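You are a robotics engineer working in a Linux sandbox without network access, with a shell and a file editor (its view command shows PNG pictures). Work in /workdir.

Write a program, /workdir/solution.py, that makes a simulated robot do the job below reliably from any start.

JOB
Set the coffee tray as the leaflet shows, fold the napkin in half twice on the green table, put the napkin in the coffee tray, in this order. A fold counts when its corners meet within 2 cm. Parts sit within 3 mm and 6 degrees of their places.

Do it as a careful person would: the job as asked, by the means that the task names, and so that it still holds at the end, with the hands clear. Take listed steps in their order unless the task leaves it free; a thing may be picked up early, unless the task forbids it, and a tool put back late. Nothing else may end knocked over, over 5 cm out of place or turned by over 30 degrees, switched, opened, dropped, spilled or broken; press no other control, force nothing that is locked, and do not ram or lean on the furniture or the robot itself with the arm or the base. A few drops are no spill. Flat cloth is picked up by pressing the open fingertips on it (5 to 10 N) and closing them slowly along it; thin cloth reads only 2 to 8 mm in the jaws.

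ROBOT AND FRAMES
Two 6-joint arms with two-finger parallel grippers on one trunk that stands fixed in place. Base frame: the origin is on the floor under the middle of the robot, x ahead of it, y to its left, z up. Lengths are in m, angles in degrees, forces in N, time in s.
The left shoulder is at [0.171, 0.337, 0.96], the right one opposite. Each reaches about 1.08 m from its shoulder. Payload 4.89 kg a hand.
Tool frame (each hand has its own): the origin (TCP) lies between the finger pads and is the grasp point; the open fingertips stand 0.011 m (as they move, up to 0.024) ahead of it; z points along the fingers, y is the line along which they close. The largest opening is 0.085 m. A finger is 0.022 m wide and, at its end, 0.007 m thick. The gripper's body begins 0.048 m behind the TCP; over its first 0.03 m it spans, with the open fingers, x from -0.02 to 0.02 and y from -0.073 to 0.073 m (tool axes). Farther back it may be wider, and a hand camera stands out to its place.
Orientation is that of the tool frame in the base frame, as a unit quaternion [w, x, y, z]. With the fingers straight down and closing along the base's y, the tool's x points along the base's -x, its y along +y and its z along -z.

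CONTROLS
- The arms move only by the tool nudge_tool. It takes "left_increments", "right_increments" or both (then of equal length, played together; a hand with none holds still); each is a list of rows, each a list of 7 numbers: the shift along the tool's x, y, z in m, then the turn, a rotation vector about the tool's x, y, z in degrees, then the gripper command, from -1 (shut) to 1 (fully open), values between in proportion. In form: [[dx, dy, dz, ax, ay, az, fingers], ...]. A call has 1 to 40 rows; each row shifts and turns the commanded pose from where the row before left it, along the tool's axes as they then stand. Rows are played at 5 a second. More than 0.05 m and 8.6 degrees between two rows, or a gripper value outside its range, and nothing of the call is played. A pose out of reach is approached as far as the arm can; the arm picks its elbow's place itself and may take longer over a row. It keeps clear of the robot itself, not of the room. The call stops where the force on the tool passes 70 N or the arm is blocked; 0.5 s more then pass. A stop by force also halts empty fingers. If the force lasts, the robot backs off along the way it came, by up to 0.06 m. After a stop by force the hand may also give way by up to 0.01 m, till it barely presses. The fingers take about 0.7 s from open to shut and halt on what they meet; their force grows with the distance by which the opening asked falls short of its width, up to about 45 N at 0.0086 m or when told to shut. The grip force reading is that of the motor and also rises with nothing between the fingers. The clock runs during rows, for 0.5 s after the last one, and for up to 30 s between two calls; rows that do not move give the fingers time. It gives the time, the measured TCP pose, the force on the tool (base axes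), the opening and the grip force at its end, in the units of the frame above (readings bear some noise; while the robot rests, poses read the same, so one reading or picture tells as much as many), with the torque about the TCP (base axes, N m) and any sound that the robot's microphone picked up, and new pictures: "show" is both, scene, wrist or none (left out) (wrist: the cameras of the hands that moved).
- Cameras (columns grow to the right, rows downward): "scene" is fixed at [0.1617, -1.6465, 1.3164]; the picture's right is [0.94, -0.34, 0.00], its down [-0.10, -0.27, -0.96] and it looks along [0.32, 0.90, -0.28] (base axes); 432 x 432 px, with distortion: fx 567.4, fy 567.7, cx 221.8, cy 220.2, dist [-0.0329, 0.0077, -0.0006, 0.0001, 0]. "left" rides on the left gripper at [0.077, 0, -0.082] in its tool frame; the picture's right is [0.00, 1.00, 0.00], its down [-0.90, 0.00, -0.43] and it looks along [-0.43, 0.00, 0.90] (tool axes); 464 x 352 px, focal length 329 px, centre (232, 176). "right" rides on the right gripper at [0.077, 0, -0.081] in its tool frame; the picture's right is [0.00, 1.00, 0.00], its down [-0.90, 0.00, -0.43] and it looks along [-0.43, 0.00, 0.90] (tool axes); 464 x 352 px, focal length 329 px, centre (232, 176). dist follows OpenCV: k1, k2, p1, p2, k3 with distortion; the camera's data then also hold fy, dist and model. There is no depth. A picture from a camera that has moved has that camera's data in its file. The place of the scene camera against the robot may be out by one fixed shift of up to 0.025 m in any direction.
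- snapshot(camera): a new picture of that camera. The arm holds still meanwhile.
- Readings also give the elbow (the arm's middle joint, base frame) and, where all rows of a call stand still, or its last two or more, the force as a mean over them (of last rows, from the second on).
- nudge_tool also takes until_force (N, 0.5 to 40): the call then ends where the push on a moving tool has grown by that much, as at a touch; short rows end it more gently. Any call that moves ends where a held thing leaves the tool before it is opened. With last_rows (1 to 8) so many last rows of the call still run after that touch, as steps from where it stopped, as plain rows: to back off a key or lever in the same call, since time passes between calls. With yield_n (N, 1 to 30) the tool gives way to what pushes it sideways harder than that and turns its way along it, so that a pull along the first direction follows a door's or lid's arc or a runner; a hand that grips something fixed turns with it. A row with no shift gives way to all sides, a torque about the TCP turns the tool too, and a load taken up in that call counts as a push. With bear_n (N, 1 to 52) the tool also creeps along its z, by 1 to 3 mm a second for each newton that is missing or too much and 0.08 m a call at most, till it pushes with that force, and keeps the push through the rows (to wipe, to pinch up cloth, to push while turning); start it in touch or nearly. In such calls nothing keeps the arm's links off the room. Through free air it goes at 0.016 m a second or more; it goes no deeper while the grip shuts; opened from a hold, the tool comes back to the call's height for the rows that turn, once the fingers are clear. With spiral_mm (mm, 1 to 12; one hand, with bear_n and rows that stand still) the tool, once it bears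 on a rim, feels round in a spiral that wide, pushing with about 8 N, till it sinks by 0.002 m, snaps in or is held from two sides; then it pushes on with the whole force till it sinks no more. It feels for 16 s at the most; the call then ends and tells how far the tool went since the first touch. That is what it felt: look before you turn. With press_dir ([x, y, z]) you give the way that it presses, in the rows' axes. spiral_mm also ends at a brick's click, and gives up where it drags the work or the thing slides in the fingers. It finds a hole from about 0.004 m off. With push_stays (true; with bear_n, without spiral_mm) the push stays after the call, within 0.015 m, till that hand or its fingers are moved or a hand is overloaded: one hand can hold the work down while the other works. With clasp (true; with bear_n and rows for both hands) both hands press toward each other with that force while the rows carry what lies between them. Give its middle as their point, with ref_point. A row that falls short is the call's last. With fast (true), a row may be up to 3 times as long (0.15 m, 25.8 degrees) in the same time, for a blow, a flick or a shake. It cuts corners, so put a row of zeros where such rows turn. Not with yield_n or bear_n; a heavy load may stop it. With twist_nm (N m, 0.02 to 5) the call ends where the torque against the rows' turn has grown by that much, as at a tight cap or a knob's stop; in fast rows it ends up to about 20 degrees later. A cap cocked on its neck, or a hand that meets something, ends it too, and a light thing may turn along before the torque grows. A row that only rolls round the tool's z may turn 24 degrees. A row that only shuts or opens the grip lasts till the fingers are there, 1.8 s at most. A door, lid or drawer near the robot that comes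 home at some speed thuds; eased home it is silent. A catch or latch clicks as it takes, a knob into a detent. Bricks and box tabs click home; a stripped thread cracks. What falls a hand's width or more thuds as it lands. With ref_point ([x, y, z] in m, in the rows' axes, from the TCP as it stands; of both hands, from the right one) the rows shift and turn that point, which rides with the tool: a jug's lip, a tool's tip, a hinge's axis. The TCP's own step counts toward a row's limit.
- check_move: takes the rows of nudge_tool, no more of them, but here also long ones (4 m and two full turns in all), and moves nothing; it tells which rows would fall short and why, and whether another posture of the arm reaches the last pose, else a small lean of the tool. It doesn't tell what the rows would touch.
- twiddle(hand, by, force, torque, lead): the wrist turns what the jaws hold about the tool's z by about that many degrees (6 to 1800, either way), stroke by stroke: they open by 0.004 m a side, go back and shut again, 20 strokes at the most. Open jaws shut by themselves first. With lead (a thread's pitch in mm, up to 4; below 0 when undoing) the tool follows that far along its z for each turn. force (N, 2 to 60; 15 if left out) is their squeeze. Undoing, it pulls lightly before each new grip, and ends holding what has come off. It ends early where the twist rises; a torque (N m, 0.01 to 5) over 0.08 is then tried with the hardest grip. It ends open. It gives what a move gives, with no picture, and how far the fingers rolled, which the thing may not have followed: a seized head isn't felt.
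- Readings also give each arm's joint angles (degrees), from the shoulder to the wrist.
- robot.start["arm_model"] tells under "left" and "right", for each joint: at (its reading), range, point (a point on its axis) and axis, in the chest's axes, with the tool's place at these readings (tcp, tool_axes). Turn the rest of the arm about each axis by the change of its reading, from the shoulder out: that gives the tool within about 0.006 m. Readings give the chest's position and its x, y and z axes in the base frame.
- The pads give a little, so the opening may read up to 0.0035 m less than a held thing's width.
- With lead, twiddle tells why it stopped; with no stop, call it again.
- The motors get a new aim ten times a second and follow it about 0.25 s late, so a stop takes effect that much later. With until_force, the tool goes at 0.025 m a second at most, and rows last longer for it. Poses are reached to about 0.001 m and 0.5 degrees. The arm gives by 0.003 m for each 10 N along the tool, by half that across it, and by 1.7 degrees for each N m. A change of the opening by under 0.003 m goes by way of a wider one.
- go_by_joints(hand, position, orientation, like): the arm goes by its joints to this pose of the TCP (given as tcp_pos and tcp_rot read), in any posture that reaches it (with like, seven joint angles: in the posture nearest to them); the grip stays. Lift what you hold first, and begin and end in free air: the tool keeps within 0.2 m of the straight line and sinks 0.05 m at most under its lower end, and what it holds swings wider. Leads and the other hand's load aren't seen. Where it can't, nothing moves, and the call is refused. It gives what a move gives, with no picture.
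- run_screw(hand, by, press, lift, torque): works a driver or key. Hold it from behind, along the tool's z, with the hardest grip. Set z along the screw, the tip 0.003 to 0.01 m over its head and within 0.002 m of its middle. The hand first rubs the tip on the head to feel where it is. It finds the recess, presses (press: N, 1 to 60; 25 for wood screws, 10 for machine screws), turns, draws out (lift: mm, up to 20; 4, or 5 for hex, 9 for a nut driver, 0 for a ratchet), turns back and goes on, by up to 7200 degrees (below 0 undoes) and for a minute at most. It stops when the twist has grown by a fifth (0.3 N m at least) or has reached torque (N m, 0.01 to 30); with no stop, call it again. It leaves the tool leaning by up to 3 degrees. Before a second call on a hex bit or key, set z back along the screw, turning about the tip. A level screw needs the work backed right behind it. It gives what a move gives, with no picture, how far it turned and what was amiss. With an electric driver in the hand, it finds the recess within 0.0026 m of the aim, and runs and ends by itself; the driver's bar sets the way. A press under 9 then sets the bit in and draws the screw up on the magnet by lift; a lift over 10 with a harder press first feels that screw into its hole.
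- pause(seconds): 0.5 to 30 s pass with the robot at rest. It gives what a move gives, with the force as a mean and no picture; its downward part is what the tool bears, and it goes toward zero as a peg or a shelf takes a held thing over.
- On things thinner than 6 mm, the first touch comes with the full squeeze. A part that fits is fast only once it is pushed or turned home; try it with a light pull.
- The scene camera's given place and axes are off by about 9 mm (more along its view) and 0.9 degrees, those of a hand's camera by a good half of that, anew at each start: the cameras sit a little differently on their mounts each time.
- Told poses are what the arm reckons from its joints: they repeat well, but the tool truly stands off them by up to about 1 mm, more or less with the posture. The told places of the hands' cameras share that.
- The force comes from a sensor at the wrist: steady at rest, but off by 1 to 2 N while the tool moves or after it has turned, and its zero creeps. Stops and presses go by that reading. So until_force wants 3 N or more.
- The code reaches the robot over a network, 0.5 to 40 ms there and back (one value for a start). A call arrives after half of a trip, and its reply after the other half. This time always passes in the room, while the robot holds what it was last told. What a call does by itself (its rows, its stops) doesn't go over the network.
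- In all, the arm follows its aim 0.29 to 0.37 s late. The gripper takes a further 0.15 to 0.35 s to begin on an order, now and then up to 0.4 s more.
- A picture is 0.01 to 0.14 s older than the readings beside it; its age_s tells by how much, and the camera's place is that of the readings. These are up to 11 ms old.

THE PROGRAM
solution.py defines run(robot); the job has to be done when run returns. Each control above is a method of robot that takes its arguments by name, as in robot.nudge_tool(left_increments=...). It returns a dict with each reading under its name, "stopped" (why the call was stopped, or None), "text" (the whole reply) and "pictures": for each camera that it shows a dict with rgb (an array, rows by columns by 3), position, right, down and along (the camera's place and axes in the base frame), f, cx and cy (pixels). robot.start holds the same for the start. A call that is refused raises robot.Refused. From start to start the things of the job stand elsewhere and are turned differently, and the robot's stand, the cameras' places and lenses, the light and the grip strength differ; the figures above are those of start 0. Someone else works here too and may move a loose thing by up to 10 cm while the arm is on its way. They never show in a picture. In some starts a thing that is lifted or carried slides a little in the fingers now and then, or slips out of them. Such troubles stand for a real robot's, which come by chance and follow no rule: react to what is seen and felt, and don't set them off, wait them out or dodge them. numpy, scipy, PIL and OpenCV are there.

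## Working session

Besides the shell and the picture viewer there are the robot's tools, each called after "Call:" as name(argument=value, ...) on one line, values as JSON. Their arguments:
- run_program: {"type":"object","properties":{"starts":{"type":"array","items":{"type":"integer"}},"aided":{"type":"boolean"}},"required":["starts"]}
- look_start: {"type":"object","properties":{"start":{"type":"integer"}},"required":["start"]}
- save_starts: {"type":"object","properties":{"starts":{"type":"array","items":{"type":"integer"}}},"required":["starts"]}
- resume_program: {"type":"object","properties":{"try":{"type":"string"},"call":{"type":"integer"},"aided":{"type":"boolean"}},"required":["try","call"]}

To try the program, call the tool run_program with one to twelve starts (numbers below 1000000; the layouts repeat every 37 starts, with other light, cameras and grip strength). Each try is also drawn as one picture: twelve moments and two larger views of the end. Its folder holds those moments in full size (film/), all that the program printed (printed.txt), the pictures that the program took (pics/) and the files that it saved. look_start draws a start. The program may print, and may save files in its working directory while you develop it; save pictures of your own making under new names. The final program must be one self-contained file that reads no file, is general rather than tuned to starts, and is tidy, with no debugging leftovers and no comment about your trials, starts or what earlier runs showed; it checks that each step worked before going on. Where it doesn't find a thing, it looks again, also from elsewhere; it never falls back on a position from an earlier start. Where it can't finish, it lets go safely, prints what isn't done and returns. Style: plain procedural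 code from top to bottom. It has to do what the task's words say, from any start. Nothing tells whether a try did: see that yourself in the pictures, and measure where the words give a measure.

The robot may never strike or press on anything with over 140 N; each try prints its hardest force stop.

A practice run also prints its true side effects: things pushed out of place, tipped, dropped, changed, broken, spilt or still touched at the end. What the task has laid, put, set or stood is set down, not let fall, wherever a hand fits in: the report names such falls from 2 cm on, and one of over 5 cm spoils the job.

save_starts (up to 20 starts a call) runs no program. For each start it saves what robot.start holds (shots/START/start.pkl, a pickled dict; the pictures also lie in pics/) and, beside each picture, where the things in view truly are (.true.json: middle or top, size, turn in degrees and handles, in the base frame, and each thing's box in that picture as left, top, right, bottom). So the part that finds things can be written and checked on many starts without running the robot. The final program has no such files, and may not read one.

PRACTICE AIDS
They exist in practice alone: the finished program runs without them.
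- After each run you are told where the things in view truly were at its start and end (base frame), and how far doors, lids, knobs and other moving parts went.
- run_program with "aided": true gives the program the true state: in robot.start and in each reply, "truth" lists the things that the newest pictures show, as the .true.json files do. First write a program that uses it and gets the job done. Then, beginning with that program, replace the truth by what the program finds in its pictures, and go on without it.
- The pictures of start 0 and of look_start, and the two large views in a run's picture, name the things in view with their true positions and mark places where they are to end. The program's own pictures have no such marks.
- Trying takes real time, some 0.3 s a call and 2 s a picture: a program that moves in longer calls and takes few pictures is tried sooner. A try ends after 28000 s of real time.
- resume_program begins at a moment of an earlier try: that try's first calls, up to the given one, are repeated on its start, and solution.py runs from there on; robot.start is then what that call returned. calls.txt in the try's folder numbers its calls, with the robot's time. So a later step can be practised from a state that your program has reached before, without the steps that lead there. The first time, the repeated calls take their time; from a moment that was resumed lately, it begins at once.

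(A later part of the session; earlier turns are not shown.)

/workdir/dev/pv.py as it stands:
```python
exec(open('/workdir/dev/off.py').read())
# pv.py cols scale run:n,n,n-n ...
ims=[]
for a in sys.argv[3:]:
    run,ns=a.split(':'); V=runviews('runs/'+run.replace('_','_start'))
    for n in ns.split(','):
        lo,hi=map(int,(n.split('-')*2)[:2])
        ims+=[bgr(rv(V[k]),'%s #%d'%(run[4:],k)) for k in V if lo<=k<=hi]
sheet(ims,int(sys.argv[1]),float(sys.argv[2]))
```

Call:
run_program(starts=[13,2,8,21,17,35], aided=true)

```text
start 13: the program ran to its end; ended at 259 s after 136 calls; force stops 0; side effects: none; picture: runs/030_start13/film.png
truly, at the start (base frame, m): coffee beaker middle [0.805, 0.554, 0.768], turned 17.0 degrees; coffee beaker middle [0.903, 0.3, 0.768], turned 43.0 degrees; coffee beaker middle [0.845, 0.413, 0.768], turned -146.0 degrees; sugar pot middle [0.923, 0.576, 0.763], turned -163.0 degrees; sugar pot lid middle [0.763, 0.245, 0.755], turned 52.0 degrees; milk carafe middle [0.99, 0.397, 0.783], turned -138.0 degrees; napkin middle [0.919, 0.057, 0.74], its own corners [[0.767, 0.219, 0.741], [0.758, -0.083, 0.741], [1.061, -0.098, 0.741], [1.071, 0.204, 0.741]], 100% lying open; green table top [1.035, 0.03, 0.74], turned -90.0 degrees; coffee tray top [0.891, -0.311, 0.746], turned -90.0 degrees; coffee tray middle [0.86, -0.28, 0.749], turned -90.0 degrees
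truly, at the end (base frame, m): coffee beaker middle [0.805, 0.554, 0.768], turned 17.0 degrees; coffee beaker middle [0.903, 0.3, 0.768], turned 43.0 degrees; coffee beaker middle [0.845, 0.413, 0.768], turned -146.0 degrees; sugar pot middle [0.923, 0.576, 0.763], turned -163.0 degrees; sugar pot lid middle [0.763, 0.245, 0.755], turned 52.0 degrees; milk carafe middle [0.99, 0.397, 0.783], turned -138.0 degrees; napkin middle [0.888, -0.33, 0.755], its own corners [[0.826, -0.403, 0.749], [0.829, -0.397, 0.747], [0.826, -0.403, 0.748], [0.814, -0.393, 0.748]], 25% lying open; green table top [1.035, 0.03, 0.74], turned -90.0 degrees; coffee tray top [0.892, -0.329, 0.746], turned -91.0 degrees; coffee tray middle [0.862, -0.298, 0.749], turned -91.0 degrees

start 2: the program ran to its end; ended at 211 s after 101 calls; force stops 0; side effects: none; picture: runs/030_start2/film.png
truly, at the start (base frame, m): coffee beaker middle [0.773, 0.38, 0.768], turned 50.0 degrees; coffee beaker middle [0.731, 0.297, 0.768], turned 147.0 degrees; coffee beaker middle [0.885, 0.443, 0.768], turned -74.0 degrees; sugar pot middle [0.983, 0.382, 0.763], turned -176.0 degrees; sugar pot lid middle [0.85, 0.247, 0.755], turned 75.0 degrees; milk carafe middle [0.776, 0.462, 0.783], turned -116.0 degrees; napkin middle [0.806, 0.041, 0.74], its own corners [[0.644, 0.192, 0.741], [0.655, -0.11, 0.741], [0.958, -0.105, 0.741], [0.947, 0.198, 0.741]], 100% lying open; green table top [0.985, 0.03, 0.74], turned -90.0 degrees; coffee tray top [0.841, -0.311, 0.746], turned -90.0 degrees; coffee tray middle [0.81, -0.28, 0.749], turned -90.0 degrees
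truly, at the end (base frame, m): coffee beaker middle [0.773, 0.38, 0.768], turned 50.0 degrees; coffee beaker middle [0.731, 0.297, 0.768], turned 147.0 degrees; coffee beaker middle [0.885, 0.443, 0.768], turned -74.0 degrees; sugar pot middle [0.983, 0.382, 0.763], turned -176.0 degrees; sugar pot lid middle [0.85, 0.247, 0.755], turned 75.0 degrees; milk carafe middle [0.776, 0.462, 0.783], turned -116.0 degrees; napkin middle [0.836, -0.336, 0.749], its own corners [[0.762, -0.408, 0.749], [0.769, -0.404, 0.747], [0.761, -0.403, 0.747], [0.759, -0.4, 0.748]], 28% lying open; green table top [0.985, 0.03, 0.74], turned -90.0 degrees; coffee tray top [0.842, -0.33, 0.746], turned -90.0 degrees; coffee tray middle [0.811, -0.298, 0.749], turned -90.0 degrees

start 8: the program ran to its end; ended at 204 s after 101 calls; force stops 0; side effects: none; picture: runs/030_start8/film.png
truly, at the start (base frame, m): coffee beaker middle [0.812, 0.334, 0.768], turned -34.0 degrees; coffee beaker middle [0.683, 0.328, 0.768], turned -173.0 degrees; coffee beaker middle [0.693, 0.544, 0.768], turned -128.0 degrees; sugar pot middle [0.693, 0.249, 0.763], turned -133.0 degrees; sugar pot lid middle [0.818, 0.474, 0.755], turned -40.0 degrees; milk carafe middle [0.743, 0.424, 0.783], turned -176.0 degrees; napkin middle [0.827, 0.038, 0.74], its own corners [[0.671, 0.195, 0.741], [0.67, -0.107, 0.741], [0.974, -0.113, 0.741], [0.974, 0.189, 0.741]], 100% lying open; green table top [0.985, 0.03, 0.74], turned -90.0 degrees; coffee tray top [0.841, -0.311, 0.746], turned -90.0 degrees; coffee tray middle [0.81, -0.28, 0.749], turned -90.0 degrees
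truly, at the end (base frame, m): napkin middle [0.836, -0.333, 0.751], its own corners [[0.762, -0.404, 0.747], [0.774, -0.405, 0.747], [0.768, -0.404, 0.747], [0.761, -0.397, 0.747]], 26% lying open; green table top [0.985, 0.03, 0.74], turned -90.0 degrees; coffee tray top [0.842, -0.333, 0.746], turned -90.0 degrees; coffee tray middle [0.811, -0.302, 0.749], turned -90.0 degrees

start 21: the program ran to its end; ended at 210 s after 103 calls; force stops 0; side effects: none; picture: runs/030_start21/film.png
truly, at the start (base frame, m): coffee beaker middle [0.757, 0.416, 0.768], turned 123.0 degrees; coffee beaker middle [0.623, 0.264, 0.768], turned 176.0 degrees; coffee beaker middle [0.729, 0.527, 0.768], turned -159.0 degrees; sugar pot middle [0.875, 0.366, 0.763], turned 179.0 degrees; sugar pot lid middle [0.936, 0.513, 0.755], turned -81.0 degrees; milk carafe middle [0.766, 0.311, 0.783], turned 138.0 degrees; napkin middle [0.819, 0.059, 0.741], its own corners [[0.641, 0.19, 0.741], [0.688, -0.109, 0.741], [0.988, -0.066, 0.742], [0.942, 0.231, 0.741]], 100% lying open; green table top [0.935, 0.03, 0.74], turned -90.0 degrees; coffee tray top [0.791, -0.311, 0.746], turned -90.0 degrees; coffee tray middle [0.76, -0.28, 0.749], turned -90.0 degrees
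truly, at the end (base frame, m): coffee beaker middle [0.757, 0.416, 0.768], turned 123.0 degrees; coffee beaker middle [0.623, 0.264, 0.768], turned 176.0 degrees; sugar pot middle [0.875, 0.366, 0.763], turned 179.0 degrees; milk carafe middle [0.766, 0.311, 0.783], turned 138.0 degrees; napkin middle [0.788, -0.335, 0.75], its own corners [[0.717, -0.41, 0.75], [0.72, -0.404, 0.747], [0.714, -0.403, 0.747], [0.714, -0.401, 0.748]], 27% lying open; green table top [0.935, 0.03, 0.74], turned -90.0 degrees; coffee tray top [0.792, -0.336, 0.746], turned -90.0 degrees; coffee tray middle [0.761, -0.305, 0.749], turned -90.0 degrees

start 17: the program ran to its end; ended at 218 s after 103 calls; force stops 0; side effects: none; picture: runs/030_start17/film.png
truly, at the start (base frame, m): coffee beaker middle [0.673, 0.361, 0.768], turned 173.0 degrees; coffee beaker middle [0.914, 0.311, 0.768], turned -24.0 degrees; coffee beaker middle [0.779, 0.413, 0.768], turned 6.0 degrees; sugar pot middle [0.791, 0.557, 0.763], turned -179.0 degrees; sugar pot lid middle [0.697, 0.588, 0.755], turned -37.0 degrees; milk carafe middle [0.781, 0.331, 0.783], turned 75.0 degrees; napkin middle [0.787, 0.087, 0.74], its own corners [[0.627, 0.241, 0.741], [0.633, -0.061, 0.741], [0.937, -0.061, 0.741], [0.931, 0.241, 0.741]], 100% lying open; green table top [0.935, 0.08, 0.74], turned -90.0 degrees; coffee tray top [0.791, -0.261, 0.746], turned -90.0 degrees; coffee tray middle [0.76, -0.23, 0.749], turned -90.0 degrees
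truly, at the end (base frame, m): coffee beaker middle [0.673, 0.361, 0.768], turned 173.0 degrees; coffee beaker middle [0.914, 0.311, 0.768], turned -24.0 degrees; coffee beaker middle [0.779, 0.413, 0.768], turned 6.0 degrees; sugar pot middle [0.791, 0.557, 0.763], turned -179.0 degrees; sugar pot lid middle [0.697, 0.588, 0.755], turned -37.0 degrees; milk carafe middle [0.781, 0.331, 0.783], turned 75.0 degrees; napkin middle [0.787, -0.284, 0.75], its own corners [[0.718, -0.352, 0.749], [0.719, -0.358, 0.747], [0.715, -0.356, 0.747], [0.718, -0.347, 0.748]], 28% lying open; green table top [0.935, 0.08, 0.74], turned -90.0 degrees; coffee tray top [0.791, -0.282, 0.746], turned -90.0 degrees; coffee tray middle [0.76, -0.251, 0.749], turned -90.0 degrees

start 35: the program ran to its end; ended at 209 s after 105 calls; force stops 0; side effects: none; picture: runs/030_start35/film.png
truly, at the start (base frame, m): coffee beaker middle [0.846, 0.482, 0.768], turned 68.0 degrees; coffee beaker middle [0.655, 0.262, 0.768], turned 122.0 degrees; coffee beaker middle [0.671, 0.372, 0.768], turned -148.0 degrees; sugar pot middle [0.79, 0.296, 0.763], turned 24.0 degrees; sugar pot lid middle [0.885, 0.241, 0.755], turned 13.0 degrees; milk carafe middle [0.659, 0.518, 0.783], turned 39.0 degrees; napkin middle [0.83, 0.024, 0.74], its own corners [[0.653, 0.158, 0.741], [0.696, -0.141, 0.741], [0.997, -0.105, 0.741], [0.955, 0.194, 0.741]], 100% lying open; green table top [0.935, -0.02, 0.74], turned -90.0 degrees; coffee tray top [0.791, -0.361, 0.746], turned -90.0 degrees; coffee tray middle [0.76, -0.33, 0.749], turned -90.0 degrees
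truly, at the end (base frame, m): coffee beaker middle [0.846, 0.482, 0.768], turned 68.0 degrees; coffee beaker middle [0.655, 0.262, 0.768], turned 122.0 degrees; coffee beaker middle [0.671, 0.372, 0.768], turned -148.0 degrees; sugar pot middle [0.79, 0.296, 0.763], turned 24.0 degrees; sugar pot lid middle [0.885, 0.241, 0.755], turned 13.0 degrees; milk carafe middle [0.659, 0.518, 0.783], turned 39.0 degrees; napkin middle [0.787, -0.381, 0.75], its own corners [[0.716, -0.454, 0.748], [0.719, -0.452, 0.747], [0.712, -0.451, 0.747], [0.716, -0.447, 0.748]], 28% lying open; green table top [0.935, -0.02, 0.74], turned -90.0 degrees; coffee tray top [0.792, -0.381, 0.746], turned -90.0 degrees; coffee tray middle [0.761, -0.35, 0.749], turned -90.0 degrees
```

```bash
cd /workdir; for s in 13 2 8 21 17 35; do echo == $s; grep RES runs/030_start$s/log.txt | sed -n '/RES apex/,$p' | grep -v "bear\|final" | cut -c1-230 ; grep "RES ERR" runs/030_start$s/log.txt; done
```

```text
== 13
RES apex held 0.02934953034706156 end 0.8385013963858743 aside -0.003303334416341868 pitch 5
RES cloth #90 ([[60, 147], [72, -16], [217, -16], [208, 145]], [164, 145, 161, 148]) true ([[197, 132, 3], [197, 139, 1], [201, 141, 2], [208, 129, 3]], 15, 0.771)
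RES cloth #97 ([[5, 84], [5, -67], [122, -61], [125, 89]], [151, 118, 150, 120]) true ([[-24, 76, -7], [-25, 77, -18], [-26, 81, -18], [-20, 87, -5]], 17, 0.769)
RES at edge [9.5, -5.4, 0.0] 2.4
RES cloth #104 ([[5, 93], [5, -61], [100, -57], [112, 91]], [154, 95, 149, 108]) true ([[-27, 85, -21], [-15, 85, -37], [-16, 90, -37], [-24, 95, -18]], 23, 0.769)
RES at edge [-8.1, -0.2, 0.0] 0.7
RES cloth #111 ([[5, 92], [5, -60], [99, -60], [116, 88]], [152, 94, 149, 112]) true ([[-25, 87, -19], [-11, 86, -35], [-12, 91, -34], [-21, 96, -15]], 24, 0.77)
RES at edge [-6.5, -0.8, 0.0] -1.0
RES cloth #118 ([[5, 93], [5, -60], [104, -60], [121, 89]], [154, 99, 150, 117]) true ([[-24, 87, -14], [-22, 87, -23], [-22, 92, -22], [-19, 96, -10]], 16, 0.77)
RES at edge [-1.4, -0.2, 0.0] -0.9
RES clamp [0.0163] [[0.3, 2.1, 1.5]]
RES hang #126 [[-71, 73, 270], [-66, 60, 256], [-66, 68, 265], [-81, 74, 260]] 21 1.018 
RES low #128 [[-71, 72, 151], [-65, 59, 137], [-66, 67, 147], [-81, 73, 142]] 22 0.901 
RES laid #130 [[-67, -81, 31], [-63, -76, 16], [-62, -84, 24], [-74, -78, 15]] 18 0.787 
RES in tray #136 [[-67, -96, 3], [-64, -90, 1], [-67, -96, 2], [-79, -86, 2]] 16 0.777 
== 2
RES apex held 0.026765286510342712 end 0.7951703779756062 aside 0.004253443040641986 pitch 10
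RES cloth #76 ([[58, 145], [73, -14], [217, -16], [210, 141]], [160, 144, 156, 153]) true ([[206, 141, 3], [200, 137, 1], [205, 138, 2], [207, 137, 2]], 7, 0.771)
RES cloth #83 ([[5, 79], [5, -75], [111, -69], [120, 79]], [154, 107, 148, 116]) true ([[-29, 81, -17], [-22, 76, -19], [-22, 81, -19], [-25, 83, -14]], 9, 0.765)
RES at edge [1.7, -8.4, 0.0] 1.4
RES clamp [0.0035] [[4.4, 3.2, 5.4]]
RES hang #91 [[-82, 79, 267], [-74, 73, 255], [-79, 72, 257], [-83, 75, 257]] 16 1.013 
RES low #93 [[-82, 79, 153], [-74, 73, 140], [-80, 73, 143], [-83, 75, 143]] 16 0.899 
RES laid #95 [[-80, -73, 34], [-72, -68, 22], [-79, -70, 23], [-82, -68, 25]] 15 0.781 
RES in tray #101 [[-81, -95, 3], [-74, -91, 1], [-82, -90, 1], [-84, -87, 2]] 11 0.77 
== 8
RES apex held 0.02315896226962677 end 0.7975548069746043 aside -0.004498751954671198 pitch 10
RES cloth #76 ([[64, 150], [71, -15], [219, -16], [215, 140]], [165, 147, 157, 152]) true ([[212, 134, 2], [200, 138, 1], [205, 139, 2], [211, 132, 2]], 13, 0.77)
RES cloth #83 ([[5, 82], [5, -72], [111, -59], [120, 84]], [154, 108, 143, 116]) true ([[-26, 86, -11], [-24, 75, -21], [-25, 79, -20], [-23, 85, -11]], 15, 0.771)
RES at edge [2.0, -6.7, 0.0] 3.7
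RES clamp [0.0036] [[2.3, -4.6, 3.4]]
RES hang #91 [[-79, 86, 266], [-68, 72, 259], [-75, 72, 260], [-82, 79, 257]] 19 1.012 
RES low #93 [[-79, 86, 153], [-68, 71, 145], [-74, 71, 145], [-81, 79, 143]] 20 0.899 
RES laid #95 [[-76, -69, 40], [-63, -77, 19], [-67, -79, 17], [-79, -71, 22]] 27 0.786 
RES in tray #101 [[-81, -89, 1], [-69, -90, 1], [-75, -89, 1], [-82, -82, 1]] 15 0.779 
== 21
RES apex held 0.02833553758757046 end 0.7434009251614585 aside 0.005763927279791998 pitch 15
RES cloth #78 ([[53, 146], [70, -12], [215, -12], [207, 146]], [159, 145, 157, 154]) true ([[202, 145, 4], [201, 140, 1], [206, 141, 2], [205, 139, 3]], 7, 0.771)
RES cloth #85 ([[5, 84], [5, -70], [112, -63], [123, 85]], [154, 107, 149, 119]) true ([[-29, 81, -14], [-21, 81, -16], [-22, 85, -16], [-23, 84, -11]], 8, 0.769)
RES at edge [3.5, -4.4, 0.0] 1.9
RES clamp [0.0035] [[2.8, 0.4, 7.3]]
RES hang #93 [[-72, 77, 266], [-69, 74, 254], [-75, 74, 255], [-74, 77, 257]] 13 1.012 
RES low #95 [[-74, 76, 153], [-70, 73, 141], [-77, 73, 142], [-76, 76, 144]] 13 0.899 
RES laid #97 [[-74, -73, 34], [-69, -69, 22], [-75, -69, 22], [-75, -69, 24]] 14 0.78 
RES in tray #103 [[-75, -93, 4], [-72, -87, 1], [-78, -86, 1], [-78, -84, 2]] 10 0.769 
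== 17
RES apex held 0.030112756726470513 end 0.7419943764102251 aside 0.005182331890817794 pitch 15
RES cloth #77 ([[52, 195], [68, 35], [220, 38], [206, 192]], [161, 152, 154, 154]) true ([[201, 187, 3], [202, 190, 1], [206, 192, 1], [204, 185, 3]], 8, 0.772)
RES cloth #85 ([[5, 134], [5, -19], [112, -17], [123, 137]], [153, 107, 154, 118]) true ([[-25, 131, -7], [-23, 132, -17], [-24, 136, -16], [-23, 133, -6]], 11, 0.772)
RES at edge [3.1, -2.7, 0.0] 1.0
RES clamp [0.0032] [[3.3, 0.1, 6.4]]
RES hang #93 [[-73, 84, 259], [-70, 71, 256], [-75, 71, 255], [-73, 78, 250]] 14 1.008 
RES low #95 [[-74, 84, 148], [-71, 71, 145], [-76, 71, 144], [-74, 78, 139]] 14 0.897 
RES laid #97 [[-73, -68, 31], [-68, -71, 24], [-74, -70, 24], [-71, -62, 21]] 12 0.777 
RES in tray #103 [[-73, -87, 3], [-72, -93, 1], [-76, -91, 1], [-73, -82, 2]] 11 0.773 
== 35
RES apex held 0.02793721659648396 end 0.7449950243478564 aside 0.004702283272881414 pitch 15
RES cloth #78 ([[54, 98], [69, -62], [217, -60], [209, 93]], [160, 149, 153, 154]) true ([[204, 91, 3], [204, 90, 1], [209, 91, 1], [205, 87, 3]], 6, 0.772)
RES cloth #85 ([[5, 38], [5, -116], [107, -112], [120, 38]], [154, 102, 151, 116]) true ([[-28, 32, -10], [-23, 33, -16], [-23, 38, -15], [-25, 33, -8]], 9, 0.772)
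RES at edge [-0.5, -2.4, 0.0] 1.2
RES clamp [0.0037] [[0.7, 4.3, 6.6]]
RES hang #93 [[-75, 77, 262], [-71, 73, 256], [-79, 73, 254], [-74, 79, 256]] 10 1.01 
RES low #95 [[-74, 76, 146], [-71, 72, 140], [-78, 72, 138], [-74, 78, 140]] 10 0.894 
RES laid #97 [[-73, -72, 32], [-69, -71, 24], [-77, -70, 23], [-73, -67, 28]] 10 0.778 
RES in tray #105 [[-75, -74, 2], [-72, -72, 1], [-79, -71, 1], [-75, -67, 2]] 7 0.776 
```

```bash
cd /workdir; for s in 21 35; do tail -16 runs/030_start$s/log.txt | cut -c1-160; done; tail -14 runs/029_start16/log.txt | cut -c1-160; grep -h "^tray" runs/029*/log.txt | awk '{print $NF}' | sort -n | awk '{printf "%.2f ",$1}'; grep -h "^tray" runs/030*/log.txt; python dev/pv.py 3 1.3 030_13:136,118,104 030_21:103 030_35:105 030_2:101
```

```text
  #90 187.3 right [0.6489 0.0336 0.9107] -> [0.6504, 0.033, 0.9066] [0.9, 0.6, 0.7] 0.0033 34.9 
  #91 189.4 right [0.6504 0.033  1.0166] -> [0.6511, 0.0332, 1.0175] [1.2, 0.4, 0.5] 0.0033 34.7 
  #92 194.5 right [ 0.7655 -0.2371  1.0076] -> [0.7673, -0.2361, 1.008] [-0.2, 0.3, -0.2] 0.0033 34.9 
RES hang #93 [[-72, 77, 266], [-69, 74, 254], [-75, 74, 255], [-74, 77, 257]] 13 1.012 
  #94 196.8 right [ 0.7655 -0.2371  0.895 ] -> [0.7657, -0.2372, 0.8953] [0.0, -0.1, 0.3] 0.0033 34.4 
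RES low #95 [[-74, 76, 153], [-70, 73, 141], [-77, 73, 142], [-76, 76, 144]] 13 0.899 
  #96 201.8 right [ 0.7653 -0.3847  0.766 ] -> [0.7673, -0.3836, 0.7755] [-1.6, 9.5, 26.6] 0.0029 34.7 
RES laid #97 [[-74, -73, 34], [-69, -69, 22], [-75, -69, 22], [-75, -69, 24]] 14 0.78 
  #98 203.1 right [ 0.7673 -0.3794  0.7823] -> [0.7672, -0.3811, 0.7805] [-0.7, 4.5, 23.7] 0.0167 0.2 
  #99 204.6 right [ 0.7672 -0.3811  0.7805] -> [0.7672, -0.3811, 0.7805] [-0.4, 4.8, 24.1] 0.0167 0.1 
  #100 206.3 right [ 0.7669 -0.4236  0.8069] -> [0.7651, -0.4234, 0.7977] [0.0, 0.3, -1.4] 0.02 0.1 
  #101 207.6 right [ 0.7651 -0.4234  0.8877] -> [0.7653, -0.4235, 0.8877] [-0.4, 0.1, -1.1] 0.02 0.0 
  #102 210.3 right [ 0.7261 -0.2599  1.0109] -> [0.7267, -0.2596, 1.0111] [-0.4, -0.2, 0.1] 0.0851 0.0 
  #103 picture right
tray [ 0.7614 -0.2861 -0.3124] 0.6137931034482759
RES in tray #103 [[-75, -93, 4], [-72, -87, 1], [-78, -86, 1], [-78, -84, 2]] 10 0.769 
  #92 191.3 right [ 0.7633 -0.2863  1.0076] -> [0.7632, -0.2852, 1.0078] [0.9, 1.0, -1.1] 0.0033 29.5 
RES hang #93 [[-75, 77, 262], [-71, 73, 256], [-79, 73, 254], [-74, 79, 256]] 10 1.01 
  #94 193.6 right [ 0.7633 -0.2863  0.8911] -> [0.7636, -0.286, 0.8917] [0.5, 1.0, -0.4] 0.0033 29.1 
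RES low #95 [[-74, 76, 146], [-71, 72, 140], [-78, 72, 138], [-74, 78, 140]] 10 0.894 
  #96 198.5 right [ 0.7632 -0.4339  0.766 ] -> [0.7653, -0.4328, 0.7749] [2.8, 10.3, 23.8] 0.0033 29.8 
RES laid #97 [[-73, -72, 32], [-69, -71, 24], [-77, -70, 23], [-73, -67, 28]] 10 0.778 
  #98 199.8 right [ 0.7653 -0.4286  0.7817] -> [0.7655, -0.4319, 0.7805] [7.4, 3.1, 16.2] 0.0178 0.1 
  #99 201.3 right [ 0.7655 -0.4319  0.7805] -> [0.7654, -0.4319, 0.7805] [7.3, 3.0, 16.4] 0.0178 0.1 
  #100 203.2 right [ 0.7652 -0.4744  0.8068] -> [0.7635, -0.4732, 0.798] [3.2, 3.1, -0.9] 0.02 0.1 
  #101 204.4 right [ 0.7635 -0.4732  0.888 ] -> [0.7634, -0.4734, 0.8888] [3.3, 2.9, -1.6] 0.02 0.0 
  #102 206.9 right [ 0.7239 -0.3091  1.0109] -> [0.7238, -0.3097, 1.0116] [-0.2, -0.4, -0.6] 0.0847 0.1 
  #103 picture right
  #104 208.6 right [ 0.646  -0.3291  1.1569] -> [0.6459, -0.3303, 1.1572] [-0.1, 0.1, -0.8] 0.0847 0.1 
  #105 picture right
tray [ 0.7598 -0.349  -0.4751] 0.5862068965517241
RES in tray #105 [[-75, -74, 2], [-72, -72, 1], [-79, -71, 1], [-75, -67, 2]] 7 0.776 
  #288 576.5 right [ 0.769  -0.5296  0.7698] -> [0.7695, -0.5293, 0.7717] [-2.7, 1.7, 7.0] 0.0032 30.5 
RES laid #289 [[-71, -66, 26], [-65, -65, 12], [-74, -69, 16], [-69, -63, 23]] 15 0.78 
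  #290 577.8 right [ 0.7695 -0.5247  0.7783] -> [0.7696, -0.5255, 0.7778] [-2.1, 0.5, 3.7] 0.02 0.1 
  #291 579.2 right [ 0.7695 -0.525   0.7781] -> [0.7696, -0.5256, 0.7778] [-1.9, 0.5, 3.8] 0.02 0.0 
  #292 581.2 right [ 0.7696 -0.5662  0.8067] -> [0.7696, -0.5658, 0.8048] [-3.1, 1.2, 0.8] 0.0204 0.1 
  #293 582.5 right [ 0.7696 -0.5658  0.8948] -> [0.7692, -0.5657, 0.8949] [-3.0, 1.3, 0.3] 0.0204 0.0 
  #294 584.7 right [ 0.7254 -0.4082  1.0109] -> [0.7252, -0.4076, 1.0111] [-1.2, -0.9, 0.2] 0.0852 0.0 
  #295 picture right
tray [ 0.76   -0.4299  0.0345] 0.9375
RES in tray #295 [[-68, -74, 1], [-66, -63, 3], [-72, -70, 1], [-69, -68, 3]] 11 0.781 
RES final 211 ((array([ 0.7812, -0.4701]), 1.6365562677383423, array([0.1077, 0.1161])), np.float64(-0.0340024198294349))
RES ERR the napkin does not lie within the tray's recess
  #296 585.6 left [0.5  0.62 1.  ] -> [0.5006, 0.6201, 1.0002] [-0.8, -0.8, 0.1] 0.0848 0.0 
  #297 588.6 right [ 0.5  -0.62  1.  ] -> [0.5008, -0.619, 1.0019] [-0.1, -0.3, -0.2] 0.0852 0.1 
0.90 0.92 0.92 0.92 0.93 0.93 0.93 0.93 0.93 0.93 0.94 0.94 0.94 0.94 0.94 0.94 0.94 0.94 0.94 0.95 0.95 0.95 0.96 0.96 0.96 0.96 0.96 0.96 0.97 0.97 0.97 0.97 0.97 0.97 0.97 0.97 0.97 0.97 0.97 0.97 0.97 0.98 0.98 0.98 0.99 0.99 0.99 0.99 0.99 0.99 1.00 tray [ 0.8623 -0.2752 -0.6266] 0.7114093959731543
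tray [ 0.7604 -0.234  -0.3779] 0.6666666666666666
tray [ 0.8119 -0.2815 -0.4519] 0.6938775510204082
tray [ 0.7614 -0.2861 -0.3124] 0.6137931034482759
tray [ 0.7598 -0.349  -0.4751] 0.5862068965517241
tray [ 0.8121 -0.284  -0.1664] 0.6164383561643836
```

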